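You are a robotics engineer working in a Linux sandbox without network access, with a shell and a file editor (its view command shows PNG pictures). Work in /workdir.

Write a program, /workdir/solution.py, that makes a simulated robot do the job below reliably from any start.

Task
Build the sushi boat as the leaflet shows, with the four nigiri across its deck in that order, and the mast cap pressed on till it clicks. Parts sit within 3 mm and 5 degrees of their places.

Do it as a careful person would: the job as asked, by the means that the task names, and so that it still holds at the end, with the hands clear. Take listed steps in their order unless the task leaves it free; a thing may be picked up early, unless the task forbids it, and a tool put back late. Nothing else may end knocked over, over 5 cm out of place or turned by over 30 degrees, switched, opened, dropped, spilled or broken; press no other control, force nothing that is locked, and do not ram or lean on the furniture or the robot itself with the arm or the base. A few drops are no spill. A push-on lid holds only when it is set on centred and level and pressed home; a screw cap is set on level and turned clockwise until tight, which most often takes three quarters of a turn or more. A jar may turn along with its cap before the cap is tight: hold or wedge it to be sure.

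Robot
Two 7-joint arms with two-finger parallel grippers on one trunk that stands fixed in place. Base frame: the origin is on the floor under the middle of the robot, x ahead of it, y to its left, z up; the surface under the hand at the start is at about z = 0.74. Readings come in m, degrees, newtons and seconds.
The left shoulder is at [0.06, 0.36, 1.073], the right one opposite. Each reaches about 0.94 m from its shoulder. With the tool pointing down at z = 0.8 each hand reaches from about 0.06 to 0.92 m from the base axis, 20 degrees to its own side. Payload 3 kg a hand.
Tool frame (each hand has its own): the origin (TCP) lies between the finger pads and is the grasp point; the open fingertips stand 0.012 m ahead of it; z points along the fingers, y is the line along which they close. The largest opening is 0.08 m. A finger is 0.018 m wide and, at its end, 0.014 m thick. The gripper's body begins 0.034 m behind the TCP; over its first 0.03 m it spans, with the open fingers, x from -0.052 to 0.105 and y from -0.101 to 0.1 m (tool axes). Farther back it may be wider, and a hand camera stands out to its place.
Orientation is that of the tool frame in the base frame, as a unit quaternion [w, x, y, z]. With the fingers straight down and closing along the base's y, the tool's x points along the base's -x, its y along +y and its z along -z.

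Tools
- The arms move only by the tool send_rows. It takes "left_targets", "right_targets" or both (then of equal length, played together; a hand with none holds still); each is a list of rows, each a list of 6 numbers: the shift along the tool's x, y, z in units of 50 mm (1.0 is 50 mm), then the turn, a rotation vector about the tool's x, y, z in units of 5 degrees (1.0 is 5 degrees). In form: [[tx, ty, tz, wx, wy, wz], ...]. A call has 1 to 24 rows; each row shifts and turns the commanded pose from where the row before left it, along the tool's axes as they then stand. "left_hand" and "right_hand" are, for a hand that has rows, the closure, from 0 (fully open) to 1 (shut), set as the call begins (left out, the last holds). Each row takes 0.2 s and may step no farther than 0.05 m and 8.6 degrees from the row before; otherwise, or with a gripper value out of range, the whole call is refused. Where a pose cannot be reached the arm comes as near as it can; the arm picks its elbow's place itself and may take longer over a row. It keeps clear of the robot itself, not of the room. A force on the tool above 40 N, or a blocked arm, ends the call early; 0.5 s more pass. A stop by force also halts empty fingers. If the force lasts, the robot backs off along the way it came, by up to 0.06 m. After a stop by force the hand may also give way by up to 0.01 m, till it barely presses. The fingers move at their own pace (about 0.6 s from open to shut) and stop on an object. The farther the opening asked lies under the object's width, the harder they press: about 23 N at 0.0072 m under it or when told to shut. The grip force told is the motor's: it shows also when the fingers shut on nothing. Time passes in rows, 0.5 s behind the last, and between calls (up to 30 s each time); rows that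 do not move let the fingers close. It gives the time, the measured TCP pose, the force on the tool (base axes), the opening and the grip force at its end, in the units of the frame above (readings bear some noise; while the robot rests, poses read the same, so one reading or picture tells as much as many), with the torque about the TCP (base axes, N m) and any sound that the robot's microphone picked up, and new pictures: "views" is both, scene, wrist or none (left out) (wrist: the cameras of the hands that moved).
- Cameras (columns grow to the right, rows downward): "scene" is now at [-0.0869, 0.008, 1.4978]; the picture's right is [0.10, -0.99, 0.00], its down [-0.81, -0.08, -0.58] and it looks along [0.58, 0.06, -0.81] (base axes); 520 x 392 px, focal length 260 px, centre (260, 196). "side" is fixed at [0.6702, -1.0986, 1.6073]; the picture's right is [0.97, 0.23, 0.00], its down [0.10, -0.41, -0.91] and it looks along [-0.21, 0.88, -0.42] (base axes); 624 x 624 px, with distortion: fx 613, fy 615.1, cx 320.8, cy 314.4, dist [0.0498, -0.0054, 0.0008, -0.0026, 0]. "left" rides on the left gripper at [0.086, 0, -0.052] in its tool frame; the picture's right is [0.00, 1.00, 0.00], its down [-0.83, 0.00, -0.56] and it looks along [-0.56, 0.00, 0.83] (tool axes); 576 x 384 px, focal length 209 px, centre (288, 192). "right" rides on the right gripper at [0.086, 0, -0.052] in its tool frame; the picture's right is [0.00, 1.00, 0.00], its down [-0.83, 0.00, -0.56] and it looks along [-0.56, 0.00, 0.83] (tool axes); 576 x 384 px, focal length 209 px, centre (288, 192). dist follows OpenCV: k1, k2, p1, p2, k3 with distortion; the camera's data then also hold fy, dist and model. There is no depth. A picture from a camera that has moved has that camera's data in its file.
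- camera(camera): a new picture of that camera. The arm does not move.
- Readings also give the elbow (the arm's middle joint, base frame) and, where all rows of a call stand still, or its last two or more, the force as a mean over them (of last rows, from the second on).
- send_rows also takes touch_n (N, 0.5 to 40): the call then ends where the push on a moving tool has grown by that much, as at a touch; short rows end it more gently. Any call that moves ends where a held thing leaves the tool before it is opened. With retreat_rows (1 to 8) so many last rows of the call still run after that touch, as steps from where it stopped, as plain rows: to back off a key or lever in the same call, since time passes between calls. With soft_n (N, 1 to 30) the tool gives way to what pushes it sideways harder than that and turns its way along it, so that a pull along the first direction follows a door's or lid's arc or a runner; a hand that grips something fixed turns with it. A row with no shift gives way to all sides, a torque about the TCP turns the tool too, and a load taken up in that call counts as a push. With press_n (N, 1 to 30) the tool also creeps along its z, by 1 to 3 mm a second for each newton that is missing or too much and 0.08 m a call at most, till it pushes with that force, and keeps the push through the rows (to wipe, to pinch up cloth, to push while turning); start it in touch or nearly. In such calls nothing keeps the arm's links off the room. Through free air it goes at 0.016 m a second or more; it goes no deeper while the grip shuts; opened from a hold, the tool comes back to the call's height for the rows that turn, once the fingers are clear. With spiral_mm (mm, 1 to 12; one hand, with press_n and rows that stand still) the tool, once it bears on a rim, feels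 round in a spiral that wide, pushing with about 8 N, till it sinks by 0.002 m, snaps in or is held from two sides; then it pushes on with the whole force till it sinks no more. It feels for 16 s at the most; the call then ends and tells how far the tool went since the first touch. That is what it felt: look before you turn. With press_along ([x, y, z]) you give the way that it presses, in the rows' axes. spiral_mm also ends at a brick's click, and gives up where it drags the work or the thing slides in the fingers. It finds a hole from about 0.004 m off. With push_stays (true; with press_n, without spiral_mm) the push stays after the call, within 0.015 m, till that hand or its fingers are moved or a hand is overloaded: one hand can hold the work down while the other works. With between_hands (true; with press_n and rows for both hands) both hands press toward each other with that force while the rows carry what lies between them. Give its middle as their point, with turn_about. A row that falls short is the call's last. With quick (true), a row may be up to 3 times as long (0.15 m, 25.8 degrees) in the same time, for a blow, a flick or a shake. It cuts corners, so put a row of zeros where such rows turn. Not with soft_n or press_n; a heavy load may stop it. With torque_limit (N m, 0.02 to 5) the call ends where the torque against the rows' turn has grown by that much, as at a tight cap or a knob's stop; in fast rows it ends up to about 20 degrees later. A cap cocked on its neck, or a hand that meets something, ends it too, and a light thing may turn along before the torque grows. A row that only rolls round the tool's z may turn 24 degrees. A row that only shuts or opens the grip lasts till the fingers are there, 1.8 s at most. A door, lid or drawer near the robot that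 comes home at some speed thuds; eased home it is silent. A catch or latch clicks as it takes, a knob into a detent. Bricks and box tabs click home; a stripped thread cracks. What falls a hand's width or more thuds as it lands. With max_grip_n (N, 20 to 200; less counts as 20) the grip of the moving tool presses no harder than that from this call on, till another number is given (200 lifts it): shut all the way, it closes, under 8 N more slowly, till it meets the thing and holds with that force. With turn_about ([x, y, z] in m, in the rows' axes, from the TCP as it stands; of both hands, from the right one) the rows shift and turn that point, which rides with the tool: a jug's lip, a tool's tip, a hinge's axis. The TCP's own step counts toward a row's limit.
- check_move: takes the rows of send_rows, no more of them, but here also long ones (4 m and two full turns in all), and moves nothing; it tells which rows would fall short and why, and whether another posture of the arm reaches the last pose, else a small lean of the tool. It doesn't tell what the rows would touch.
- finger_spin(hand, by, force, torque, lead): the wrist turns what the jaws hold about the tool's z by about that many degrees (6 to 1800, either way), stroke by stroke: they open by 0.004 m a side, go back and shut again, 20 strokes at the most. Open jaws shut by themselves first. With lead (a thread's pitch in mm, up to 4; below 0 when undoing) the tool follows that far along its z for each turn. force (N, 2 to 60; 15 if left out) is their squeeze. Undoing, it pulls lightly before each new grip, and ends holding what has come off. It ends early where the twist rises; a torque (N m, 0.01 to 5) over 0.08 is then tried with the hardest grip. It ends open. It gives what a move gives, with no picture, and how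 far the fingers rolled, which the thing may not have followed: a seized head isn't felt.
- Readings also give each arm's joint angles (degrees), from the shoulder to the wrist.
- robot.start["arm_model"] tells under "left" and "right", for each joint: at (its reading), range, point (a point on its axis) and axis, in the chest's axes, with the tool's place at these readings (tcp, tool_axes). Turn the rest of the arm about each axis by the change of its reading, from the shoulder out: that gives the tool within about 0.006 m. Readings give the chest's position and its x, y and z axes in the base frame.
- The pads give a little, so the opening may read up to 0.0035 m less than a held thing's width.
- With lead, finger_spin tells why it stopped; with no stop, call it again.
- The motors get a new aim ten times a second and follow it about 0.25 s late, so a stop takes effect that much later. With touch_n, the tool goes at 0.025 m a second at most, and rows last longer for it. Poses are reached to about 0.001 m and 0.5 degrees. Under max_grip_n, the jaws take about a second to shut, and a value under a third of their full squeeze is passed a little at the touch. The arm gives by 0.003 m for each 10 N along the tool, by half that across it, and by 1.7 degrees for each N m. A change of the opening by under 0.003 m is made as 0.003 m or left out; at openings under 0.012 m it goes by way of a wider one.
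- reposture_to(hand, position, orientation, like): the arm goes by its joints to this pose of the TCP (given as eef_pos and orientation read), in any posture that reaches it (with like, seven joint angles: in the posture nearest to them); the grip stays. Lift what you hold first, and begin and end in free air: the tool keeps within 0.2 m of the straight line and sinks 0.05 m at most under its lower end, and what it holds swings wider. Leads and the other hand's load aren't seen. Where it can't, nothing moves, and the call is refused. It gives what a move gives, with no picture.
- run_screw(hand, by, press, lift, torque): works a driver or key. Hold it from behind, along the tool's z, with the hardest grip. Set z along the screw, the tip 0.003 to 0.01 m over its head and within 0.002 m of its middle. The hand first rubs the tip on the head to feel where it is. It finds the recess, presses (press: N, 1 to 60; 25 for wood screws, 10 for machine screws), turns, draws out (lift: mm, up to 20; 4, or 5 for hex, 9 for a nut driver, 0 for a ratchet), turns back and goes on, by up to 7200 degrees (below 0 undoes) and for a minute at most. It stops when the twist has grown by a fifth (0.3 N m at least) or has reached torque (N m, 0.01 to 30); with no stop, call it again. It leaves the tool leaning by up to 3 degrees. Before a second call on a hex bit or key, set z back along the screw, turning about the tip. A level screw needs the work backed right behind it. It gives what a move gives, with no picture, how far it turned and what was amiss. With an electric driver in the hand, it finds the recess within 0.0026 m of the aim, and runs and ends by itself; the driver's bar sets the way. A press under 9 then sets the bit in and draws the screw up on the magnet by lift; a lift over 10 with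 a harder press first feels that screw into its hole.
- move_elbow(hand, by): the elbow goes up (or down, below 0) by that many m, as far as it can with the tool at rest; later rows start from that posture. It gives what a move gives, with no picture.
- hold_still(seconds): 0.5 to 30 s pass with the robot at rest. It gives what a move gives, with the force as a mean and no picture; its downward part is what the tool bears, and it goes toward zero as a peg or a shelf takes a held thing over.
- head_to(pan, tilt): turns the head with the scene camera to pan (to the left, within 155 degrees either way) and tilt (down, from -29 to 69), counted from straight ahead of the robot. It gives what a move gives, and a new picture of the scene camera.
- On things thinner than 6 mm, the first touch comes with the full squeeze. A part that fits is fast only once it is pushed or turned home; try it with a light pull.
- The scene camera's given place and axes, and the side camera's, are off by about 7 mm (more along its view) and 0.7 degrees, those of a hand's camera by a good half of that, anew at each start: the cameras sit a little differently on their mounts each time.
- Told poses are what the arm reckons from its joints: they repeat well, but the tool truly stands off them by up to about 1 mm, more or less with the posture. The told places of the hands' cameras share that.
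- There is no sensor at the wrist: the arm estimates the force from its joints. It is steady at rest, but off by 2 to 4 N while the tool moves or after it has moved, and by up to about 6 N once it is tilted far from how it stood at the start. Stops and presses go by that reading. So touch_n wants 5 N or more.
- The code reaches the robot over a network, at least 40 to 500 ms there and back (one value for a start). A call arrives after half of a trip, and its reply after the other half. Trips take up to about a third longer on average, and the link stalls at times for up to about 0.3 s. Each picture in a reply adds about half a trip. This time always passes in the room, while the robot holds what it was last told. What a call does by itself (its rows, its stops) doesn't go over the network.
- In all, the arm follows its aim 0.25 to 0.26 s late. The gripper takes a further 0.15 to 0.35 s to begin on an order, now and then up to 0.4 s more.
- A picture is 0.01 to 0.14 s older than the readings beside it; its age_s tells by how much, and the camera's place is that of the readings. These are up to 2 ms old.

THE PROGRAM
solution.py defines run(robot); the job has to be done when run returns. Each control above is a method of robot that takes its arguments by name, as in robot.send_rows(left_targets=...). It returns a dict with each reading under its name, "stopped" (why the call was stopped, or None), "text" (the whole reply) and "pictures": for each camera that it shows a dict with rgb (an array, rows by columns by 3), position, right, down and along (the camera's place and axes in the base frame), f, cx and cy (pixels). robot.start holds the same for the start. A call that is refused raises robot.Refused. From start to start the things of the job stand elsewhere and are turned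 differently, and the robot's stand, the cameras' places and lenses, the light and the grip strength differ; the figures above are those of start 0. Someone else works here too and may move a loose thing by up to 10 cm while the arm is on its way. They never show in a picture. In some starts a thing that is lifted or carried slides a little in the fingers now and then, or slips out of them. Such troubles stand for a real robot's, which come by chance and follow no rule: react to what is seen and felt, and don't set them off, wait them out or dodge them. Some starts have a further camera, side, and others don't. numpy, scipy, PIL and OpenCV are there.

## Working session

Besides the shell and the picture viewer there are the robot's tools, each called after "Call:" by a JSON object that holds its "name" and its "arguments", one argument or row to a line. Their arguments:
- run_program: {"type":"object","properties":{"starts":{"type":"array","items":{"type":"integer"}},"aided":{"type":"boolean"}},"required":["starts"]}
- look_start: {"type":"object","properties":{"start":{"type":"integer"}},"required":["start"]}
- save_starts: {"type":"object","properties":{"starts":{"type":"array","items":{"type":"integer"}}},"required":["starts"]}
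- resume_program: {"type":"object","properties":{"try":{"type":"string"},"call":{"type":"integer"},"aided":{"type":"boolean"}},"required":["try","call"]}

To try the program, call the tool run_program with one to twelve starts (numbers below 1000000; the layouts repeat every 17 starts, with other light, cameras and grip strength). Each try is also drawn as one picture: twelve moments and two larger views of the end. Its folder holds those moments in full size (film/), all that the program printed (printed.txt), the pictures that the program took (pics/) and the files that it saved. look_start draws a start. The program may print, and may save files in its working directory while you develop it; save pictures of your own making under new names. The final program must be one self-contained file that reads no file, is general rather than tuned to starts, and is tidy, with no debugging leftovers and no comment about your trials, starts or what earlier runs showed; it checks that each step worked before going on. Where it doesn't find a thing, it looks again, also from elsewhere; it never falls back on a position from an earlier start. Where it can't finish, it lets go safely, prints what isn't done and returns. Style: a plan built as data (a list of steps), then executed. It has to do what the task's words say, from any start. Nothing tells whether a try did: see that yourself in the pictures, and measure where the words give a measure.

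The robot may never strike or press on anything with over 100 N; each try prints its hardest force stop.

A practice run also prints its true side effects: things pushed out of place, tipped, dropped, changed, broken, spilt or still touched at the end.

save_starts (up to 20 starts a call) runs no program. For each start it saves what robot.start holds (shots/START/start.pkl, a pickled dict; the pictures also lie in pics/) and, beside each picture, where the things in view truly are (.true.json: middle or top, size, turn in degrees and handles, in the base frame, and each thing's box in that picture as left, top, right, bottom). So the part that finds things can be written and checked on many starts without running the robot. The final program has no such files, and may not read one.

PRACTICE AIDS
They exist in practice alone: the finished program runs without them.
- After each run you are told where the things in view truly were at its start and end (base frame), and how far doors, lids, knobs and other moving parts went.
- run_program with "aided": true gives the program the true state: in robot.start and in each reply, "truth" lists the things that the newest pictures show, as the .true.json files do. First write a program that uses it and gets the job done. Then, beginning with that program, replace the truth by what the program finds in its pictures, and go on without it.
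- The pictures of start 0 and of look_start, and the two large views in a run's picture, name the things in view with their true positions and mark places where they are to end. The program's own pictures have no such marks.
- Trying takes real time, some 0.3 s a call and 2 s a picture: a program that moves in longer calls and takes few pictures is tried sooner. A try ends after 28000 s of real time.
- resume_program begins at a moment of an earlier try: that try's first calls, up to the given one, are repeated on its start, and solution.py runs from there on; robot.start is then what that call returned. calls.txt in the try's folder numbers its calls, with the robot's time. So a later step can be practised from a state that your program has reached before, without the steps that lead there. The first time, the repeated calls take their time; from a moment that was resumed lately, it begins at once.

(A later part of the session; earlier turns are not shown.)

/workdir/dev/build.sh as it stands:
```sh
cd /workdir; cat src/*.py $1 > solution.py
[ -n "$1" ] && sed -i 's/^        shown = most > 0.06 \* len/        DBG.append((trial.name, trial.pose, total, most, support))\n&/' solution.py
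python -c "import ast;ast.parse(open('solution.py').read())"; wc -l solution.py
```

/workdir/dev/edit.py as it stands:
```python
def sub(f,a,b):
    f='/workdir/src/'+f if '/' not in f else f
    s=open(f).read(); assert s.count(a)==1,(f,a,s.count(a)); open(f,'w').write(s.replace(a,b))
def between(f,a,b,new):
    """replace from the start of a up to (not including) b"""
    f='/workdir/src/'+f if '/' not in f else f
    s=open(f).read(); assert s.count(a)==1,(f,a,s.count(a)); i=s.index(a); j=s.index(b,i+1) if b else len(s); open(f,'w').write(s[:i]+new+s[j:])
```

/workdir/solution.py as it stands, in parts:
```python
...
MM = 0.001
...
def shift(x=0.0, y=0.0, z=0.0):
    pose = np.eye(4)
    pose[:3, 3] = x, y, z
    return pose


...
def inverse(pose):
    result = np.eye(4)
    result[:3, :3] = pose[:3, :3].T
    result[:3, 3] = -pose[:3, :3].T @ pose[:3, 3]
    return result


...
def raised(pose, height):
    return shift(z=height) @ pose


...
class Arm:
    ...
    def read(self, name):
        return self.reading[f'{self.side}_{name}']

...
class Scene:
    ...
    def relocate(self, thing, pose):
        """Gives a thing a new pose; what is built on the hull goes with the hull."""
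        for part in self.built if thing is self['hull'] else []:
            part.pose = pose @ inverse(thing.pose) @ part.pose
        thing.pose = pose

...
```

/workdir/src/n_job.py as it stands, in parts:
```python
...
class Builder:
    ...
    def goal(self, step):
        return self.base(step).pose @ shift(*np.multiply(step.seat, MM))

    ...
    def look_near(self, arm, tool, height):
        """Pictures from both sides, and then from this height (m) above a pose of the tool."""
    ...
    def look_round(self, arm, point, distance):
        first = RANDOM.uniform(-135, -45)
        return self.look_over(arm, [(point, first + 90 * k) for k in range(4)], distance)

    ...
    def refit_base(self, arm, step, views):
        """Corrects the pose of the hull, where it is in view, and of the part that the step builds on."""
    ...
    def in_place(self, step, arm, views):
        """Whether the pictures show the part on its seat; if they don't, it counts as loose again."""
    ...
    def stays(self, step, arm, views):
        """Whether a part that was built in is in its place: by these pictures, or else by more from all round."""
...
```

```bash
cd /workdir && cat src/n_job.py
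```

```text
# ---------------------------------------------------------------- doing the job

SURVEY = [(0.48, 0.33, 0), (0.53, 0.42, -90), (0.62, 0.33, 180), (0.56, 0.02, 180), (0.55, 0.02, 0), (0.53, 0.25, 90)]
ANY_LEVEL = (0, 12, HULL_TOP)
FIRST_FOUND = ('slate', 'deck', *RAILINGS, 'roof', 'cabin')
FEELERS = ((0, 0), (0, 0), (1.5, 0), (-1.5, 0), (0, 1.3), (0, -1.3), (3.2, 0), (-3.2, 0))  # mm along, across the pads


@dataclass
class Step:
    action: Callable
    part: str = 'parts'
    seat: tuple = (0, 0, 0)  # mm, in the frame of the base
    depth: float = 0         # mm that the part slides in or on
    push: float = 6          # N
    on: str = 'hull'         # what bears the part

    def __str__(self):
        return f'{self.action.__name__} {self.part}'.replace('_', ' ')


class Builder:
    def __init__(self, robot):
        self.robot, self.scene = robot, Scene()
        self.arms = [Arm(robot, side) for side in ('left', 'right')]

    def base(self, step):
        """The mast and the sail have some play, so each is the base for what goes on it; else the hull is."""
        return self.scene[step.on if self.scene[step.on].hangs else 'hull']

    def goal(self, step):
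        return self.base(step).pose @ shift(*np.multiply(step.seat, MM))

    def arm_near(self, point):
        return self.arms[int(point[1] < 0)]

    # ---- moving and looking

    def travel(self, arm, goal):
        others = [other.body() for other in self.arms if other is not arm and not other.at_home]
        arm.travel(goal, np.vstack([self.scene.obstacles(), *others]))

    def withdraw(self, arm):
        if not arm.at_home:
            self.travel(arm, arm.home)

    def go(self, arm, goal):
        for other in self.arms:
            if other is not arm:
                self.withdraw(other)
        self.travel(arm, goal)

    def look_near(self, arm, tool, height):
        """Pictures from both sides, and then from this height (m) above a pose of the tool."""
        aside, above = tool[:3, 1], raised(tool, height)
        back, views = unit(np.cross(aside, UP)), []
        level = max(0, -tool[:3, 2] @ back) ** 2
        for side in (1, -1):
            offsets = ((50 + 35 * level) * back + 35 * side * aside + (20 - 45 * level) * UP,
                       90 * level * back + 45 * side * aside + 30 * UP)
            poses = (shift(*offset * MM) @ above for offset in offsets)
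            pose = next((pose for pose in poses if arm.can_reach(pose, self.scene.obstacles())), None)
            if pose is not None:
                self.go(arm, pose)
                views.append(arm.take_picture())
        self.go(arm, above)
        return views + [arm.take_picture()]

    def look_over(self, arm, stations, distance):
        """Pictures from high up; a station is a point to look at and a bearing to look along."""
        views = []
        for point, bearing in stations:
            pose = arm.camera.viewpoint(np.array(point), distance, bearing, 70)
            if arm.can_reach(pose, self.scene.obstacles()):
                self.go(arm, pose)
                views.append(arm.take_picture())
        return views

    def look_round(self, arm, point, distance):
        first = RANDOM.uniform(-135, -45)
        return self.look_over(arm, [(point, first + 90 * k) for k in range(4)], distance)

    def look_everywhere(self, arms, distance=0.36):
        return [view for arm in arms for view in self.look_over(
            arm, [((x, arm.outward * y, TABLE), arm.outward * bearing) for x, y, bearing in SURVEY], distance)]

    def spot(self, thing, views, lifts=(0, 12), near=UP, radius=np.inf):
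        """Looks for a thing in these pictures, and tells whether it is there."""
        model, others = self.scene.as_built(thing)
        lifts = lifts if thing.rests or len(lifts) == 1 else [0]
        pose = find(model, views, others, lifts, near, radius) if views else None
        if pose is not None:
            self.scene.relocate(thing, pose)
        return pose is not None

    def locate(self, thing, views, near=UP, radius=np.inf):
        """Like spot, for a thing that has been seen before and may since have come to lie anywhere."""
        perched = thing.stands or thing.shape.lowest(thing.pose) > LEVELS[-1] + 0.02
        if perched and self.refit(thing, UPRIGHT, views) and self.shows(thing, views):
            return True
        return self.spot(thing, views, ANY_LEVEL, near, radius)

    def search(self, thing, arm, near):
        """Finds a thing that isn't where it was thought to be: round that place, then everywhere, till it is clear."""
        thing.allow_falls()
        before, doubtful, views = thing.pose, [], []
        for distance, radius in ((0.36, 0.2), (0.24, 0.2), (None, np.inf)):
            views = (self.look_round(arm, (*near[:2], TABLE), distance) if distance
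                     else views + self.look_everywhere([arm] if arm.load else self.arms))
            if self.locate(thing, views, near, radius):
                if stands_out(thing, views, self.scene.known()):
                    return
                doubtful.append((thing.pose, edge_support(thing, views, self.scene.known())))
                self.scene.relocate(thing, before)
        if not doubtful:
            raise Setback(f'cannot find the {thing.name}')
        self.scene.relocate(thing, max(doubtful, key=merit_of)[0])

    def survey(self, step):
        """Finds everything, and from the same pictures how the cameras sit on the hands."""
        scene, views = self.scene, [arm.take_picture() for arm in self.arms]

        def must_spot(name, lifts=(0, 12)):
            for distance in (0.42, 0.33, None):
                if self.spot(scene[name], views, lifts):
                    return
                if distance:
                    views.extend(self.look_everywhere(self.arms, distance))
            raise Setback(f'cannot find the {name}')

        def calibrate(names, reaches):
            for name in names:
                scene[name].pose = levelled(scene[name])
            cameras = [arm.camera for arm in self.arms]
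            adjust({scene[name]: FLAT for name in names}, views, scene.known(), reaches, cameras)

        views += self.look_everywhere(self.arms)
        must_spot('hull')
        calibrate(['hull'], (14, 12, 12, 10, 10, 8, 8, 6, 6, 4, 4, 3, 3, 2))
        scene['hull'].sharpness = Thing.sharpness
        for name in ('leaflet', *FIRST_FOUND):
            must_spot(name)
        calibrate(['hull', *FIRST_FOUND], (8, 8, 6, 6, 5, 5, 4, 4, 3, 3, 2, 2, 1.5, 1.5))
        for name in NIGIRI:
            must_spot(name)
        must_spot('sail', [SAIL_ON_STAND[2, 3] / MM])
        stands = [scene['stand'].at(pose @ inverse(SAIL_ON_STAND)) for pose in scene['sail'].pose @ scene['sail'].spins]
        scene['stand'].pose = max(stands, key=lambda stand: fit(stand, LEVEL, views, scene.known())).pose
        scene['mast'].pose, scene['sail'].pose = scene['stand'].pose @ [MAST_IN_STAND, SAIL_ON_STAND]
        must_spot('cap')
        scene.mark_ground()

    def refit(self, thing, slack, views):
        """Corrects the pose of a thing if these pictures show it near there, and tells whether they do."""
        trial = thing.at(thing.pose)
        shown = track(trial, slack, views, self.scene.known()) > thing.sharpness
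        if shown:
            self.scene.relocate(thing, trial.pose)
        return shown

    def refit_base(self, arm, step, views):
        """Corrects the pose of the hull, where it is in view, and of the part that the step builds on."""
        scene, hull, base = self.scene, self.scene['hull'], self.base(step)
        scene.relocate(hull, levelled(hull))
        in_view = sum(len(view.edges_of(hull, scene.known())) for view in views) > 60
        shown = not in_view or self.refit(hull, LEVEL, views)
        if not shown or (base is not hull and not self.refit(base, IN_SOCKET, views)):
            self.search(hull, arm, hull.middle)
            raise Setback(f'the {base.name} was not where it had been')

    def follow_load(self, arm, view):
        """Follows what the arm holds if it has slid in the fingers, and tells whether it still sits well there."""
        if not arm.feels() or arm.opening < 0.8 * arm.gripped:
            return False
        downs = -np.array([arm.pose[2, :3], arm.taken.tool[2, :3]])
        pose = pose_in_hand(arm.load, view, self.scene.known(), downs[:1 if downs[0] @ downs[1] > 0.97 else 2])
        if pose is not None:
            arm.load.pose = pose
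        return pose is not None

    def refit_load(self, arm, view):
        if not self.follow_load(arm, view):
            raise Setback(f'the {arm.load.name} has slipped')

    # ---- taking and leaving

    def shows(self, thing, views, edges_alone=0.5):
        return shows(thing, views, self.scene.known(thing), edges_alone)

    def gone(self, thing, view):
        """Whether the picture shows the place of a thing without it."""
        in_view, unhidden = (len(view.edges_of(thing, others)) for others in ([], self.scene.known()))
        return unhidden > in_view / 2 and not self.shows(thing, [view])

    def approach(self, thing, hold):
        """Goes above a thing and looks again. Gives the hold as it is now, or None if that one won't do any more."""
        arm, before = hold.arm, thing.middle
        roomy = arm.clearance(raised(hold.tool, 0.05), self.scene.obstacles(), FULLY_OPEN) > 0.005
        arm.set_fingers(FULLY_OPEN if roomy else hold.opening)
        views = self.look_near(arm, hold.tool, 0.05)
        if not self.locate(thing, views, before, 0.14) or self.gone(thing, views[-1]):
            self.search(thing, arm, before)
            return None
        again = holds(thing, thing.pose, [hold.grip], [arm], self.scene.obstacles(thing), ROOMS_TO_KEEP)
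        return next((new for new in again if np.less(apart(new.tool, hold.tool), (0.02, 20)).all()), None)

    def close_on(self, thing, hold):
        """Brings the open fingers the last of the way to a hold, and shuts them."""
        arm, width = hold.arm, hold.grip.width
        if not arm.move(hold.tool, 0.004, touch=6) and apart(arm.pose, hold.tool)[0] > 2 * MM:
            raise Setback(f'a finger met something at the {thing.name}')
        if thing.soft:
            arm.squeeze_gently(width, hold.opening)
        else:
            arm.set_fingers(0)
        if not (arm.feels() and 0.5 * width < arm.opening < width + 5 * MM):
            arm.set_fingers(hold.opening)
            raise Setback(f'missed the {thing.name}')
        arm.load, arm.taken, arm.gripped, thing.held = thing, hold, arm.opening, True
        thing.pose = shift(*(inverse(arm.pose) @ hold.tool)[:3, 3] * [1, 0, 1]) @ inverse(hold.grip.pose)

    def grasp(self, thing, hold, depth):
        """Takes hold of a thing and lifts it clear of the depth (mm) that it is sunk in or on something."""
        arm = hold.arm
        arm.set_fingers(hold.opening)
        top = apply(thing.pose, thing.shape.corners)[:, 2].max()
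        arm.settle(raised(hold.tool, np.clip(top + 0.017 - hold.tool[2, 3], 0.02, 0.04)))
        if self.gone(thing, arm.take_picture()):
            raise Setback(f'the {thing.name} is no longer there')
        self.close_on(thing, hold)
        adjust({thing: JUST_GRIPPED}, [arm.take_picture()], self.scene.known())
        arm.move(raised(arm.aim, (depth + 25) * MM), 0.005)
        self.refit_load(arm, arm.take_picture())

    def pull_out(self, thing):
        """Draws a thing out into the open with the shut fingers on its top."""
        tip, pull = way_out(self.scene, thing, self.arms)
        arm, pressing = tip.arm, raised(tip.tool, -(1.5 if thing.soft else 4) * MM)
        arm.set_fingers(0)
        self.go(arm, raised(tip.tool, 0.025))
        arm.move(pressing, 0.003)
        arm.move(pull @ pressing, 0.004)
        thing.pose = pull @ thing.pose
        arm.move(raised(arm.aim, 0.04), 0.01)
        self.search(thing, arm, thing.middle)

    def hand_over(self, giver):
        """Holds the load out, and has the other hand take it."""
        thing, hold, views = giver.load, giver.leave.onward, []
        taker = hold.arm
        self.go(giver, giver.leave.pose @ inverse(thing.pose))
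        self.refit_load(giver, giver.take_picture())
        offered = replace(thing, pose=giver.pose @ thing.pose @ hold.pose, held=False)
        taker.set_fingers(hold.opening)
        self.travel(taker, offered.pose @ hold.grip.pose @ STAND_OFF)
        try:
            for distance in (0.06, 0.03):
                taker.move(offered.pose @ hold.grip.pose @ shift(z=-distance))
                views.append(taker.take_picture())
            track(offered, FREE, views, self.scene.known(thing))
            self.close_on(thing, replace(hold, pose=offered.pose))
            giver.load = None
            taker.taken = taker.leave = replace(hold, pose=giver.taken.pose)
        finally:
            empty = hold if giver.load else giver.taken
            empty.arm.set_fingers(empty.opening)
            empty.arm.move(empty.arm.aim @ STAND_OFF, 0.01)
            self.withdraw(empty.arm)
        fit(thing, BETWEEN_PADS, [taker.take_picture()], self.scene.known())
        found = [] if thing.hangs else self.parking_holds(taker)
        taker.leave = replace(min(found, key=cost_of, default=taker.leave), parking=bool(found))

    def lower(self, arm, pose, depth=0, push=6):
        """Sets the load down at a pose, the last mm of depth in or on its seat, or else lifts it off again."""
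        thing = arm.load
        home = pose @ inverse(thing.pose)
        arm.settle(raised(home, (depth + 4) * MM))
        if thing.soft:
            with suppress(Setback):  # so light a grip may lose its load as that lands
                arm.move(home, 0.002, touch=push)
            return True
        for force in (push, 2 * push)[:1 if thing.name == 'cap' else 2]:
            arm.move(raised(home, -(4 + 0.6 * force) * MM), 0.002, touch=force)
            if not depth:
                return True
            self.refit_load(arm, arm.take_picture())
            proud = (arm.pose @ thing.pose - pose)[2, 3] / MM
            if (-4 if thing.hangs or thing.round else -10) < proud < 2:  # a slim thing can sink beside its seat
                return True
            if not 0 < proud < depth - 2:
                break
        arm.move(raised(arm.aim, (depth + 10 - proud) * MM), 0.005, rest=0)
        return False

    def release(self, arm, opening):
        """Opens the fingers where they are, and rises till they are clear."""
        thing, arm.load = arm.load, None
        thing.pose, thing.held = arm.pose @ thing.pose, False
        thing.misses.clear()
        arm.set_fingers(opening)
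        arm.move(raised(arm.aim, 0.045), 0.01)

    def held_holds(self, arm, pose):
        """The ways to bring what the arm holds, as it now sits in the fingers, to a pose."""
        grip = Grip(inverse(arm.load.pose), arm.opening + 1.5 * MM)
        return holds(arm.load, pose, [grip], [arm], self.scene.obstacles(), ROOMS_TO_LEAVE)

    def parking_holds(self, arm):
        """The ways to set what the arm holds down on an open part of the table."""
        thing, scene = arm.load, self.scene
        found = self.held_holds(arm, arm.leave.pose) if arm.leave.parking else []
        for rest, spot in itertools.product(thing.rests or thing.falls[:1], scene.free_spots(thing, arm.aim[:3, 3])):
            found = found or [replace(hold, cost=hold.cost + extra) for pose in scene.parking_poses(thing, rest, spot)
                              for leaning, extra in tipped(thing, pose) for hold in self.held_holds(arm, leaning)]
        return found

    def park(self, arm):
        """Sets what the arm holds down in the open, or else where it came from."""
        thing, hold = arm.load, min(self.parking_holds(arm), key=cost_of, default=arm.taken)
        depth = STAND_DEPTH * thing.at(hold.pose).stands
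        self.go(arm, raised(hold.pose, (depth + 25) * MM) @ inverse(thing.pose))
        self.refit_load(arm, arm.take_picture())
        if not self.lower(arm, hold.pose, depth):
            raise Setback(f'cannot put the {thing.name} back')
        self.release(arm, hold.opening + 6 * MM)
        thing.pose = hold.pose if depth else levelled(thing)

    def line_up(self, arm, step, spin):
        """Brings the held part, turned by spin, just over its seat, and corrects both poses on the way down."""
        thing = arm.load

        def hovering(height):
            return raised(self.goal(step) @ spin, (step.depth + height) * MM) @ inverse(thing.pose)

        views = self.look_near(arm, hovering(0), 0.025)
        for height in (14, 7, None):
            self.refit_load(arm, views[-1])
            if thing.hangs or thing.round:
                fit(thing, HANGING if thing.hangs else ROLLING, views, self.scene.known())
            self.refit_base(arm, step, views)
            if height:
                arm.settle(hovering(height))
                views.append(arm.take_picture())

    def insert(self, arm, step):
        """Pushes the held part home. Where it meets the rim of its seat, it is tried again a little to the side."""
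        thing = arm.load
        for x, y in FEELERS:
            found = self.held_holds(arm, self.goal(step))
            if not found:
                break
            spin = inverse(self.goal(step)) @ found[0].pose
            self.line_up(arm, step, spin)
            across = arm.aim[:3, 1]
            aside = shift(*(x * np.cross(across, UP) + y * across) * MM)
            if self.lower(arm, aside @ self.goal(step) @ spin, step.depth, step.push):
                return self.release(arm, found[0].opening)
        if not found or thing.name != 'mast':  # the mast cannot stand by itself, so it stays in the hand
            self.park(arm)
        raise Setback(f'the {thing.name} did not go home')

    def in_place(self, step, arm, views):
        """Whether the pictures show the part on its seat; if they don't, it counts as loose again."""
        scene, thing = self.scene, self.scene[step.part]
        self.refit_base(arm, step, views)
        before, goal = thing.pose, self.goal(step)
        thing.pose = goal
        shown = self.refit(thing, UPRIGHT if thing.soft else SEATED, views) and self.shows(thing, views, 0.62)
        error = (thing.middle - apply(goal, thing.shape.middle)) / MM
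        angle = min(apart(thing.pose @ spin, goal)[1] for spin in thing.spins)
        near = np.linalg.norm(error[:2]) < (1.9 if thing.soft else 2.3) and -5 < error[2] < 3
        good = shown and near and (angle < 4 or thing.round)
        scene.built = [part for part in scene.built if part is not thing] + [thing] * bool(good)
        thing.pose = goal if good else before
        return good

    def shed(self, arm):
        """Finds a load that has left the fingers. One that is still in them is first set back by touch alone."""
        thing, origin = arm.load, arm.taken
        if arm.feels():
            if np.linalg.norm((arm.aim - origin.tool)[:2, 3]) > 5 * MM:
                with suppress(Setback):
                    self.go(arm, raised(origin.tool, 0.06))
            arm.move(raised(arm.aim, (origin.tool - arm.aim)[2, 3]), 0.002, touch=6)
        place = apply(arm.pose, thing.middle)
        arm.load, thing.held = None, False
        thing.pose = min(origin.pose, arm.leave.pose, key=lambda pose: np.linalg.norm(pose[:3, 3] - place))
        arm.set_fingers(origin.opening)
        arm.move(raised(arm.aim, 0.03), 0.01, touch=10)
        self.search(thing, arm, place)

    def recover(self):
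        """Backs off after a setback, and gives up a load that has slipped or that will go nowhere."""
        for arm in self.arms:
            if arm.load and (arm.stalls > 6 or not self.follow_load(arm, arm.take_picture())):
                self.shed(arm)
            elif arm.aim[2, 3] < 1.0:
                arm.move(raised(arm.aim, 0.03), 0.01, touch=10)

    def persist(self, attempt, tries=14):
        """Repeats an attempt till it succeeds."""
        trouble = None
        for _ in range(tries):
            try:
                if trouble:
                    self.recover()
                trouble = None
                if attempt():
                    return
            except Setback as setback:
                trouble = setback
                print('Setback:', setback)
        raise Setback(trouble or 'too many tries')

    def pick_up(self, step, take, leave):
        """Takes hold of a part, unless a close look shows that it needs another grip or is in its place already."""
        thing, arm = self.scene[step.part], take.arm
        thing.misses[arm, take.grip] += 1
        hold = self.approach(thing, take)
        seated = np.linalg.norm((thing.pose - self.goal(step))[:3, 3]) < 0.012
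        if not (seated and self.in_place(step, arm, self.look_near(arm, arm.aim, 0))) and hold:
            arm.leave, arm.stalls = leave, 0
            self.grasp(thing, hold, step.depth if seated else STAND_DEPTH * thing.stands)
            thing.misses[arm, take.grip] -= 1

    def ways(self, step, direct):
        """The holds to take and leave a part by. Where there are none, it is looked at anew, and then drawn out."""
        thing = self.scene[step.part]
        _, take, leave = choose(self.scene, thing, self.goal(step), self.arms, direct)
        if not take:
            self.search(thing, self.arm_near(thing.middle), thing.middle)
            _, take, leave = choose(self.scene, thing, self.goal(step), self.arms, direct)
        if not take:
            self.pull_out(thing)
            _, take, leave = choose(self.scene, thing, self.goal(step), self.arms, direct)
        return take, leave

    def carry(self, step, direct=True):
        """Takes a part to its seat, or to an open place on the way. Tells whether it got where it was meant to."""
        thing = self.scene[step.part]
        if not thing.held:
            take, leave = self.ways(step, direct)
            if take:
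                self.pick_up(step, take, leave)
            if not thing.held:
                return thing in self.scene.built
        arm = next(arm for arm in self.arms if arm.load)
        arm.stalls += 1
        if arm.leave.parking or arm.stalls > 3:
            self.park(arm)
            return not direct
        if arm.leave.onward:
            self.hand_over(arm)
            return False
        self.insert(arm, step)
        return self.stays(step, arm, self.look_near(arm, arm.aim, 0.01))

    def shut_in(self, step):
        """The later steps whose parts would be hard to get at once this step is done."""
        scene, part = self.scene, self.scene[step.part]
        seated = apply(self.goal(step), part.shape.skin.points)
        for later in PLAN[PLAN.index(step) + 1:]:
            thing = scene.things.get(later.part)
            if later.action is step.action and not thing.hangs and cKDTree(seated).query(thing.middle)[0] < 0.2:
                afterwards = np.vstack([scene.obstacles(thing, part), seated])
                now, then = (holds(thing, thing.pose, thing.grips, self.arms, obstacles, ROOMS_TO_TAKE)
                             for obstacles in (scene.obstacles(thing), afterwards))
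                if now and (not then or then[0].cost > now[0].cost + 4):
                    yield later

    def stays(self, step, arm, views):
        """Whether a part that was built in is in its place: by these pictures, or else by more from all round."""
        thing = self.scene[step.part]
        for distance in (None, 0.21, 0.18):
            with suppress(Setback):
                if self.in_place(step, arm, self.look_round(arm, thing.middle, distance) if distance else views):
                    return True
        self.scene.built = [part for part in self.scene.built if part is not thing]
        return False

    def undone(self, steps):
        """Those of the steps whose parts have left their places. What bears a part that is in place is so, too."""
        middle = apply(self.scene['hull'].pose, (-0.04, 0, 0))
        arm, sound = self.arm_near(middle), {'cap'} if self.clicked else set()
        views = self.look_round(arm, middle, 0.24)
        for step in reversed(steps):
            if step.part in sound or self.stays(step, arm, views):
                sound |= {step.part, step.on}
        return [step for step in steps if step.part not in sound]

    def mend(self, steps):
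        """Builds in again what has come undone of these steps, and tells whether nothing had."""
        undone = self.undone(steps)
        for step in reversed(undone):
            thing = self.scene[step.part]
            self.search(thing, self.arm_near(thing.middle), thing.middle)
            if step is not undone[0] and thing.shape.lowest(thing.pose) > TABLE + 0.02:
                self.persist(lambda: self.carry(step, direct=False))
        for step in undone:
            self.build_in(step)
        return not undone

    # ---- the steps

    def build_in(self, step):
        for later in self.shut_in(step):
            self.persist(lambda: self.carry(later, direct=False))
        try:
            self.persist(lambda: self.carry(step), tries=8)
        except Setback:
            self.let_go()
            self.inspect(step)
            self.persist(lambda: self.carry(step))

    def inspect(self, step):
        """Looks over all that was built in before this step, and mends it if need be."""
        steps = [earlier for earlier in PLAN[:PLAN.index(step)] if earlier.action is Builder.build_in]
        self.persist(lambda: self.mend(steps), tries=5)

    def press_home(self, step):
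        """Presses on the cap's tip with the shut fingers, harder and harder, till it clicks."""
        cap = self.scene[step.part]
        on_tip = grips((0, 0, cap.shape.high[2] / MM + 12), 0)

        def attempt():
            found = holds(cap, self.goal(step), on_tip, self.arms, self.scene.obstacles(cap), ROOMS_TO_LEAVE)
            if not found:
                raise Setback('found no way to press the cap')
            arm = found[0].arm
            seat = inverse(self.goal(step)) @ found[0].tool
            if not self.stays(step, arm, self.look_near(arm, found[0].tool, 0.025)):
                return self.build_in(step)
            self.go(arm, raised(self.goal(step) @ seat, 0.025))
            arm.set_fingers(0)
            arm.settle(raised(self.goal(step) @ seat, 0.006))
            touched = not arm.move(raised(arm.aim, -0.014), 0.002, touch=6)
            for force in (12, 18, 24, 30):
                if touched and not self.clicked:
                    arm.press(force)
            arm.move(raised(self.goal(step) @ seat, 0.04), 0.01)
            return self.clicked

        self.persist(lambda: self.clicked or attempt(), tries=5)

    @property
    def clicked(self):
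        return any('snap' in arm.sounds for arm in self.arms)

    def let_go(self):
        """Sets down whatever is still held, and takes the hands away."""
        for arm in self.arms:
            with suppress(Setback):
                self.persist(lambda: not arm.load or self.park(arm), tries=4)
            with suppress(Setback):
                self.persist(lambda: not arm.load or self.shed(arm), tries=3)
            with suppress(Setback):
                self.persist(lambda: arm.at_home or self.withdraw(arm), tries=5)


PLAN = [
    Step(Builder.survey),
    Step(Builder.build_in, 'deck', (0, 0, -12), depth=12, push=10),
    Step(Builder.build_in, RAILINGS[0], (0, PIN_Y, 0), depth=10, push=12),
    Step(Builder.build_in, RAILINGS[1], (0, -PIN_Y, 0), depth=10, push=12),
    Step(Builder.build_in, 'cabin', (PEG, 0, 0), depth=10, push=8),
    Step(Builder.build_in, 'roof', (PEG, 0, 38), depth=8, push=8, on='cabin'),
    *(Step(Builder.build_in, name, (x, 0, 0), on='deck') for name, x in zip(NIGIRI, (-69, -23, 23, 69))),
    Step(Builder.build_in, 'mast', (SOCKET, 0, -12), depth=26, push=9),
    Step(Builder.build_in, 'sail', (0, 0, 80), depth=101, push=8, on='mast'),
    Step(Builder.build_in, 'cap', (0, 0, 93), depth=8, on='sail'),
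    Step(Builder.press_home, 'cap', (0, 0, 93), depth=8, on='sail'),
    Step(Builder.inspect),
]


def run(robot):
    builder = Builder(robot)
    for number, step in enumerate(PLAN):
        try:
            step.action(builder, step)
        except Setback as setback:
            print(f'Stopped: {setback}. Not done:', ', '.join(map(str, PLAN[number:])))
            break
    builder.let_go()
```

```bash
cd /workdir && cat src/l_scene.py && cat dev/unused.py && cat dev/sum.sh && ls runs | tail -5
```

```text
# ---------------------------------------------------------------- what stands where

class Scene:
    def __init__(self):
        self.things = make_things()
        self.built = []
        self.ground = None

    def __getitem__(self, name):
        return self.things[name]

    def known(self, *without):
        return [thing for thing in self.things.values() if thing.pose is not None and thing not in without]

    def obstacles(self, *without):
        clouds = [apply(thing.pose, thing.shape.skin.points) for thing in self.known(*without) if not thing.held]
        return np.vstack([np.zeros((0, 3)), *clouds])

    def relocate(self, thing, pose):
        """Gives a thing a new pose; what is built on the hull goes with the hull."""
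        for part in self.built if thing is self['hull'] else []:
            part.pose = pose @ inverse(thing.pose) @ part.pose
        thing.pose = pose

    def as_built(self, thing):
        """A thing as it looks now, and the other things that are known."""
        if thing is not self['hull'] or not self.built:
            return thing, self.known(thing)
        back = inverse(thing.pose)
        solids = [Solid(apply(back @ part.pose, solid.corners) / MM, solid.colour, solid.smooth, solid.drawn)
                  for part in [thing, *self.built] for solid in part.shape.solids]
        return replace(thing, shape=Shape(solids, thing.shape.lines, spacing=5)), self.known(thing, *self.built)

    def mark_ground(self):
        """The table is known to lie between the things that stand on it."""
        self.ground = ConvexHull(self.obstacles()[:, :2]).equations

    def inland(self, points):
        """How far points are inside the ground that is known."""
        return -(points[:, :2] @ self.ground[:, :2].T + self.ground[:, 2]).max(axis=1)

    def on_ground(self, points, margin=0):
        return self.inland(points) > 0.01 + margin

    def free_spots(self, thing, near):
        """Open places on the table, the best first; what can roll is kept away from the edge."""
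        grid = np.mgrid[0.3:0.72:0.015, -0.5:0.5:0.015].reshape(2, -1).T
        grid = grid[self.on_ground(grid, 0.6 * thing.shape.radius)]
        room = cKDTree(self.obstacles(thing)[:, :2]).query(grid)[0]
        merit = np.minimum(room, 0.12) - 0.1 * np.linalg.norm(grid - near[:2], axis=1)
        merit += 0.35 * np.minimum(self.inland(grid), 0.1) * thing.round
        spots = []
        for spot in grid[np.argsort(-merit)]:
            if all(np.linalg.norm(spot - other) > (0.09 if len(spots) < 5 else 0.04) for other in spots):
                spots.append(spot)
        return spots[:20]

    def parking_poses(self, thing, rest, spot):
        """Poses, all lying like rest, in which a thing can be left at a spot."""
        obstacles = self.obstacles(thing)
        for yaw in range(0, 360 if tilt_of(rest) else 180, 45):
            pose = shift(*spot) @ turn('z', yaw) @ rest
            pose = raised(pose, TABLE - thing.shape.lowest(pose))
            crowded_in = thing.shape.contains(apply(inverse(pose), obstacles), 0.015).any()
            if not crowded_in and self.on_ground(apply(pose, thing.shape.corners)).all():
                yield pose
import ast,re,collections
s=open('/workdir/solution.py').read(); t=ast.parse(s)
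uses=collections.Counter()
defs=[]
for n in ast.walk(t):
    if isinstance(n,ast.Name): 
        if isinstance(n.ctx,ast.Load): uses[n.id]+=1
    elif isinstance(n,ast.Attribute):
        if isinstance(n.ctx,ast.Load): uses[n.attr]+=1
        else: defs.append(n.attr)
    elif isinstance(n,(ast.FunctionDef,ast.ClassDef)): defs.append(n.name)
    elif isinstance(n,(ast.Import,ast.ImportFrom)): defs+= [a.asname or a.name for a in n.names]
for n in t.body:
    if isinstance(n,ast.Assign): defs+=[x.id for tg in n.targets for x in ast.walk(tg) if isinstance(x,ast.Name)]
print('unused',sorted({d for d in defs if not uses[d]}))
for f in ast.walk(t):
    if isinstance(f,ast.FunctionDef):
        loads={n.id for n in ast.walk(f) if isinstance(n,ast.Name) and isinstance(n.ctx,ast.Load)}
        st={n.id for n in ast.walk(f) if isinstance(n,ast.Name) and isinstance(n.ctx,ast.Store)}|{a.arg for a in f.args.args}
        u=st-loads-{'_','self'}
        if u: print(f.name,u)
import builtins
known=set(defs)|set(dir(builtins))|{n.id for n in ast.walk(t) if isinstance(n,ast.Name) and isinstance(n.ctx,ast.Store)}|{a.arg for n in ast.walk(t) if isinstance(n,ast.arguments) for a in n.args+n.kwonlyargs+[x for x in (n.vararg,n.kwarg) if x]}|{n.name for n in ast.walk(t) if isinstance(n,ast.ExceptHandler)}
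print('undefined',{n.id for n in ast.walk(t) if isinstance(n,ast.Name)}-known)
# sum.sh RUN: the noteworthy lines of each log
for d in /workdir/runs/$1_start*; do echo "== $d $(grep -c 'IN PLACE' $d/log.txt) placed, pecks $(grep -o 'pecks [0-9]*' $d/log.txt | cut -d' ' -f2 | tr '\n' ' ')"; egrep "SLID|REJECTED|NOT |shows False|REFUSED|lowered False|TRUTH|thud" $d/log.txt | sed -E 's/ yaw[^ ]* tilt[^ ]*//g' | cut -c1-${2:-130} | head -${3:-14}; done
056_start205
056_start206
056_start207
056_start208
056_start209
```

```bash
cd /workdir && python - <<'EOF'
exec(open('dev/edit.py').read())
sub('n_job.py', """        thing = arm.load

        def hovering(height):
            return raised(self.goal(step) @ spin, (step.depth + height) * MM) @ inverse(thing.pose)

        views = self.look_near(arm, hovering(0), 0.025)
""", """        thing, hull = arm.load, self.scene['hull']

        def hovering(height):
            return raised(self.goal(step) @ spin, (step.depth + height) * MM) @ inverse(thing.pose)

        from_afar, views = hull.pose, self.look_near(arm, hovering(0), 0.025)
""")
sub('n_job.py', """            self.refit_base(arm, step, views)
            if height:
""", """            self.refit_base(arm, step, views)
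            if thing.soft:  # close views of the deck tell little of where the hull is lengthwise
                self.scene.relocate(hull, hull.pose @ shift(0.6 * (inverse(hull.pose) @ from_afar)[0, 3]))
            if height:
""")
sub('n_job.py', """        near = np.linalg.norm(error[:2]) < (1.9 if thing.soft else 2.3) and -5 < error[2] < 3
""", """        limit = 1.9 if thing.soft and thing not in scene.built else 2.3
        near = np.linalg.norm(error[:2]) < limit and -5 < error[2] < 3
""")
sub('n_job.py', """        if not (seated and self.in_place(step, arm, self.look_near(arm, arm.aim, 0))) and hold:
""", """        done = seated and not thing.soft and self.in_place(step, arm, self.look_near(arm, arm.aim, 0))
        if hold and not done:
""")
sub('n_job.py', """        return self.stays(step, arm, self.look_near(arm, arm.aim, 0.01))
""", """        views = self.look_round(arm, thing.middle, 0.23) if thing.soft else self.look_near(arm, arm.aim, 0.01)
        return self.stays(step, arm, views)
""")
EOF
bash dev/build.sh; python dev/unused.py; awk 'length>120' solution.py; cat dev/log.py
```

```text
2342 solution.py
unused ['__getitem__', '__init__', '__str__', 'run']
survey {'step'}
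undefined set()


# ---- development logging (not part of the final program)
import pickle, time, traceback
DBG = []
LOG = []
REC = []
SEEN = {}
NOW = {'truth': None, 't': 0}
def note(*a):
    LOG.append('%6.1f ' % NOW['t'] + ' '.join(str(x) for x in a))
def vec(v):
    return '[' + ' '.join('%.1f' % x for x in v) + ']'
TN = {'hull': 'boat hull', 'deck': 'bamboo deck', 'cabin': 'boat cabin', 'roof': 'cabin roof', 'railing': 'boat railing', 'other railing': 'boat railing',
      'mast': 'boat mast', 'sail': 'boat sail', 'cap': 'mast cap', 'slate': 'sushi slate', 'leaflet': 'sushi boat leaflet', **{n: n + ' nigiri' for n in NIGIRI}}
def vs_truth(thing, pose):
    m = apply(pose, thing.shape.middle)
    c = [t for t in NOW['truth'] or [] if t['name'] == TN.get(thing.name)]
    if not c:
        return ''
    t = min(c, key=lambda t: np.linalg.norm(m - t['centre']))
    d = (m - t['centre']) / MM
    if thing.name == 'hull':
        d[2] = (pose[2, 3] - 0.792) / MM
    per = 360 / min(thing.folds, 4)
    return 'err' + vec(d) + ' yaw%.1f tilt%.0f/%s' % ((np.arctan2(pose[1, 0], pose[0, 0]) / DEG - t['yaw'] + per / 2) % per - per / 2, tilt_of(pose), t.get('tilt'))
class Spy:
    def __init__(self, robot):
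        self.r = robot; self.start = robot.start; self.Refused = robot.Refused; self.n = 0
    def __getattr__(self, name):
        def call(**k):
            self.n += 1
            try:
                rep = getattr(self.r, name)(**k)
            except self.Refused as e:
                note('REFUSED', name, str(e)[:150]); raise
            NOW['t'] = rep.get('time_s', NOW['t']); NOW['call'] = self.n
            if k.get('views'):
                NOW['truth'] = rep.get('truth')
                busy = [TN.get(a.load.name) for a in NOW['b'].arms if a.load] + [NOW.get('last')]
                NOW['last'] = busy[0]
                for t in NOW['truth'] or []:
                    was = SEEN.get(t['name'])
                    if was and t['name'] not in busy and t['name'] != 'boat railing' and np.linalg.norm(np.subtract(was, t['centre'])) > 0.0025:
                        note('TRUTH', t['name'], 'moved', vec(np.subtract(t['centre'], was) / MM))
                    SEEN[t['name']] = t['centre']
            if rep.get('stopped') and 'as much as was asked' not in rep['stopped'] or rep.get('heard'):
                side = 'left' if 'left_targets' in k or k.get('hand') == 'left' else 'right'
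                note('  stop:', str(rep.get('stopped'))[:60], 'heard', rep.get('heard'), 'F', vec(rep[side + '_contact_force']))
            return rep
        return call
def wrap(cls, name, before=None, after=None):
    f = getattr(cls, name)
    def g(*a, **k):
        if before: before(*a, **k)
        r = f(*a, **k)
        if after: after(r, *a, **k)
        return r
    setattr(cls, name, g)
VIEWS = []
def _pic(v, arm, *a):
    v.k = len(VIEWS); VIEWS.append(dict(side=arm.side, jpg=cv2.imencode('.png', v.rgb)[1], tool=v.tool, told=camera_pose(arm.reading['pictures'][arm.side]), read=arm.pose, opening=arm.opening, truth=NOW['truth'], t=NOW['t'], call=NOW.get('call')))
wrap(Arm, 'take_picture', after=_pic)
_track = track
def track(thing, slack, views, scene):
    p = thing.pose; s0 = edge_support(thing, views, scene); s = _track(thing, slack, views, scene); NOW['fit'] = (p, thing.pose, s, s0); return s
def state(b):
    return {n: (t.pose, t.held) for n, t in b.scene.things.items()}
def _refit0(b, thing, slack, views):
    REC.append(dict(kind='refit', name=thing.name, slack=slack, views=[v.k for v in views], state=state(b)))
def delta(thing, p, q):
    return vec(np.r_[(apply(q @ inverse(p), thing.at(p).pivot) - thing.at(p).pivot) / MM, to_vector(q @ inverse(p))[3:] / DEG])
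def _refit(r, b, thing, slack, views):
    p, q, s, s0 = NOW['fit']; REC[-1]['result'] = (q, s)
    note(' #%d' % (len(REC) - 1), thing.name, 'held' * thing.held, '%.2f>%.2f' % (s0, s), '' if r else 'REJECTED', delta(thing, p, q), vs_truth(thing, views[-1].tool @ p if thing.held else q))
wrap(Builder, 'refit', _refit0, _refit)
def _load0(b, arm, view):
    NOW['prior'] = arm.load.pose
    REC.append(dict(kind='load', name=arm.load.name, views=[view.k], state=state(b), ref=NOW['ref']))
def _load(r, b, arm, view):
    thing = arm.load; p = NOW['prior']; REC[-1]['result'] = (thing.pose, 0); took = thing.pose is not p
    note(' #%d' % (len(REC) - 1), thing.name, 'ASKEW gap%.1f' % (arm.opening / MM) * (not r), 'held %.2f' % edge_support(thing.at(p), [view], b.scene.known()), vs_truth(thing, view.tool @ p),
         *(['SLID %.2f' % edge_support(thing, [view], b.scene.known()), delta(thing, p, thing.pose), vs_truth(thing, view.tool @ thing.pose)] if took else []))
wrap(Builder, 'follow_load', _load0, _load)
wrap(Arm, 'squeeze_gently', after=lambda r, a, *x: note('  squeezed', '%.1f/%.1f' % (a.opening / MM, a.read('finger_force'))))
def _spot0(b, thing, views, *a):
    DBG.clear(); NOW['was'] = thing.pose
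    REC.append(dict(kind='spot', name=thing.name, args=a, views=[v.k for v in views], state=state(b)))
def _spot(r, b, thing, views, *a):
    d = [x for x in DBG if x[1] is thing.pose]; REC[-1]['result'] = (thing.pose if r else None, 0)
    mv = np.linalg.norm(thing.middle - thing.at(NOW['was']).middle) / MM if r and NOW['was'] is not None else 0
    note(' #%d spot' % (len(REC) - 1), thing.name, len(views), 'views', ('ratio%.2f sup%.2f moved%.0f ' % (d[0][2] / d[0][3], d[0][4], mv) + vs_truth(thing, thing.pose)) if r else 'NOT FOUND')
    if mv > 12: print('moved:', thing.name, round(mv), 'at', NOW['t'])
wrap(Builder, 'spot', _spot0, _spot)
wrap(Builder, 'approach', lambda b, t, h: note('APPROACH', t.name, h.arm.side, 'cost%.1f' % h.cost, 'w%.0f open%.0f' % (h.grip.width / MM, h.opening / MM), 'lean%.0f' % (180 - tilt_of(h.tool)), vec(h.grip.pose[:3, 3] / MM), 'call', NOW.get('call')))
wrap(Builder, 'grasp', lambda b, t, h, d: (note('GRASP', t.name), NOW.update(ref=len(VIEWS) + 1)), lambda r, b, t, h, d: note('  gap%.1f force%.1f' % (h.arm.opening / MM, h.arm.read('finger_force')), 'in hand', delta(t, inverse(h.grip.pose), t.pose)))
wrap(Builder, 'park', lambda b, a, *x: note('PARK', a.load.name))
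wrap(Builder, 'insert', lambda b, a, s: note('INSERT', s.part, 'call', NOW.get('call')))
wrap(Builder, 'search', lambda b, t, *x: note('SEARCH', t.name))
wrap(Builder, 'lower', lambda b, *x: NOW.update(pecks=len(SETTLE)), lambda r, b, a, p, *x: note('  lowered', r, 'pecks', len(SETTLE) - NOW['pecks'], 'at', vec(to_vector(inverse(p) @ a.pose @ a.load.pose) / FIT_UNITS)))
wrap(Builder, 'shows', after=lambda r, b, t, v, *x: note('  shows', r, 'v%d %.2f col%.3f' % (v[-1].k, edge_support(t, v, b.scene.known()), Search(t, v, b.scene.known(t)).scores(t.pose[None])[0][0] / len(v))))
wrap(Arm, 'move', lambda a, *x, **k: NOW.update(f0=a.read('contact_force')), lambda r, a, g, *x, **k: r or note('  touch', vec((a.pose - g)[:3, 3] / MM), 'F', vec(NOW['f0']), vec(a.read('contact_force'))))
wrap(Builder, 'line_up', after=lambda r, b, a, s, sp: a.load.hangs and note('  lined up', delta(a.load, inverse(a.taken.grip.pose), a.load.pose), vs_truth(a.load, a.pose @ a.load.pose)))
wrap(Builder, 'recover', lambda b: note('RECOVER'))
def _rel(b, a, o):
    note('RELEASE', a.load.name, 'F', vec(a.read('contact_force')))
wrap(Builder, 'release', _rel)
wrap(Builder, 'in_place', after=lambda r, b, s, *x: note('IN PLACE' if r else 'NOT IN PLACE', s.part))
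wrap(Arm, 'press', after=lambda r, a, f: note('press', f, vec(a.pose[:3, 3] / MM), a.sounds))
def _settle0(a, goal):
    NOW['n0'] = NOW.get('call')
wrap(Arm, 'settle', _settle0, lambda r, a, goal: SETTLE.append((NOW['call'] - NOW['n0'], *to_vector(inverse(goal) @ a.pose) / FIT_UNITS)))
SETTLE = []
_print = print
def print(*a):
    note('PRINT', *a); _print('%.0f' % NOW['t'], *a)
_Builder_init = Builder.__init__
def _init(b, robot):
    _Builder_init(b, robot); NOW['b'] = b
Builder.__init__ = _init
_run = run
def run(robot):
    t0 = time.process_time()
    try:
        _run(Spy(robot))
    except Exception:
        _print(traceback.format_exc()[-1200:])
    finally:
        b = NOW['b']
        open('log.txt', 'w').write('\n'.join(LOG) + '\n')
        start = {k: v for k, v in robot.start.items() if k != 'pictures'}
        for k in range(0, len(VIEWS), 60):
            pickle.dump(VIEWS[k:k + 60], open('views%02d.pkl' % (k // 60), 'wb'))
        pickle.dump(dict(rec=REC, settle=SETTLE, start=start, cams={a.side: (a.camera.nominal, a.camera.mount) for a in b.arms}, end=state(b)), open('rec.pkl', 'wb'))
        _print('cpu %.0f s, %d pictures' % (time.process_time() - t0, len(VIEWS)))
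wrap(Builder, 'hand_over', lambda b, g: note('HAND OVER', g.load.name, g.side, 'call', NOW.get('call')), lambda r, b, g: note('  handed', *[(a.load.name, delta(a.load, inverse(a.taken.grip.pose), a.load.pose), vs_truth(a.load, a.pose @ a.load.pose)) for a in b.arms if a.load]))
wrap(Builder, 'close_on', lambda b, t, h: t.held and note('  offered', vs_truth(t, h.pose)))
wrap(Builder, 'pull_out', lambda b, t: note('PULL OUT', t.name, 'call', NOW.get('call')))
wrap(Builder, 'shed', lambda b, a: note('SHED', a.load.name, 'gap%.1f' % (a.opening / MM)))
wrap(Builder, 'undone', lambda b, s: note('INSPECT call', NOW.get('call')), lambda r, b, s: note('UNDONE', [x.part for x in r]))
```

```bash
cd /workdir && cp solution.py dev/final_candidate5.py && md5sum solution.py
```

```text
e5a1b112c1d22075120908c4e56ce1bc  solution.py
```

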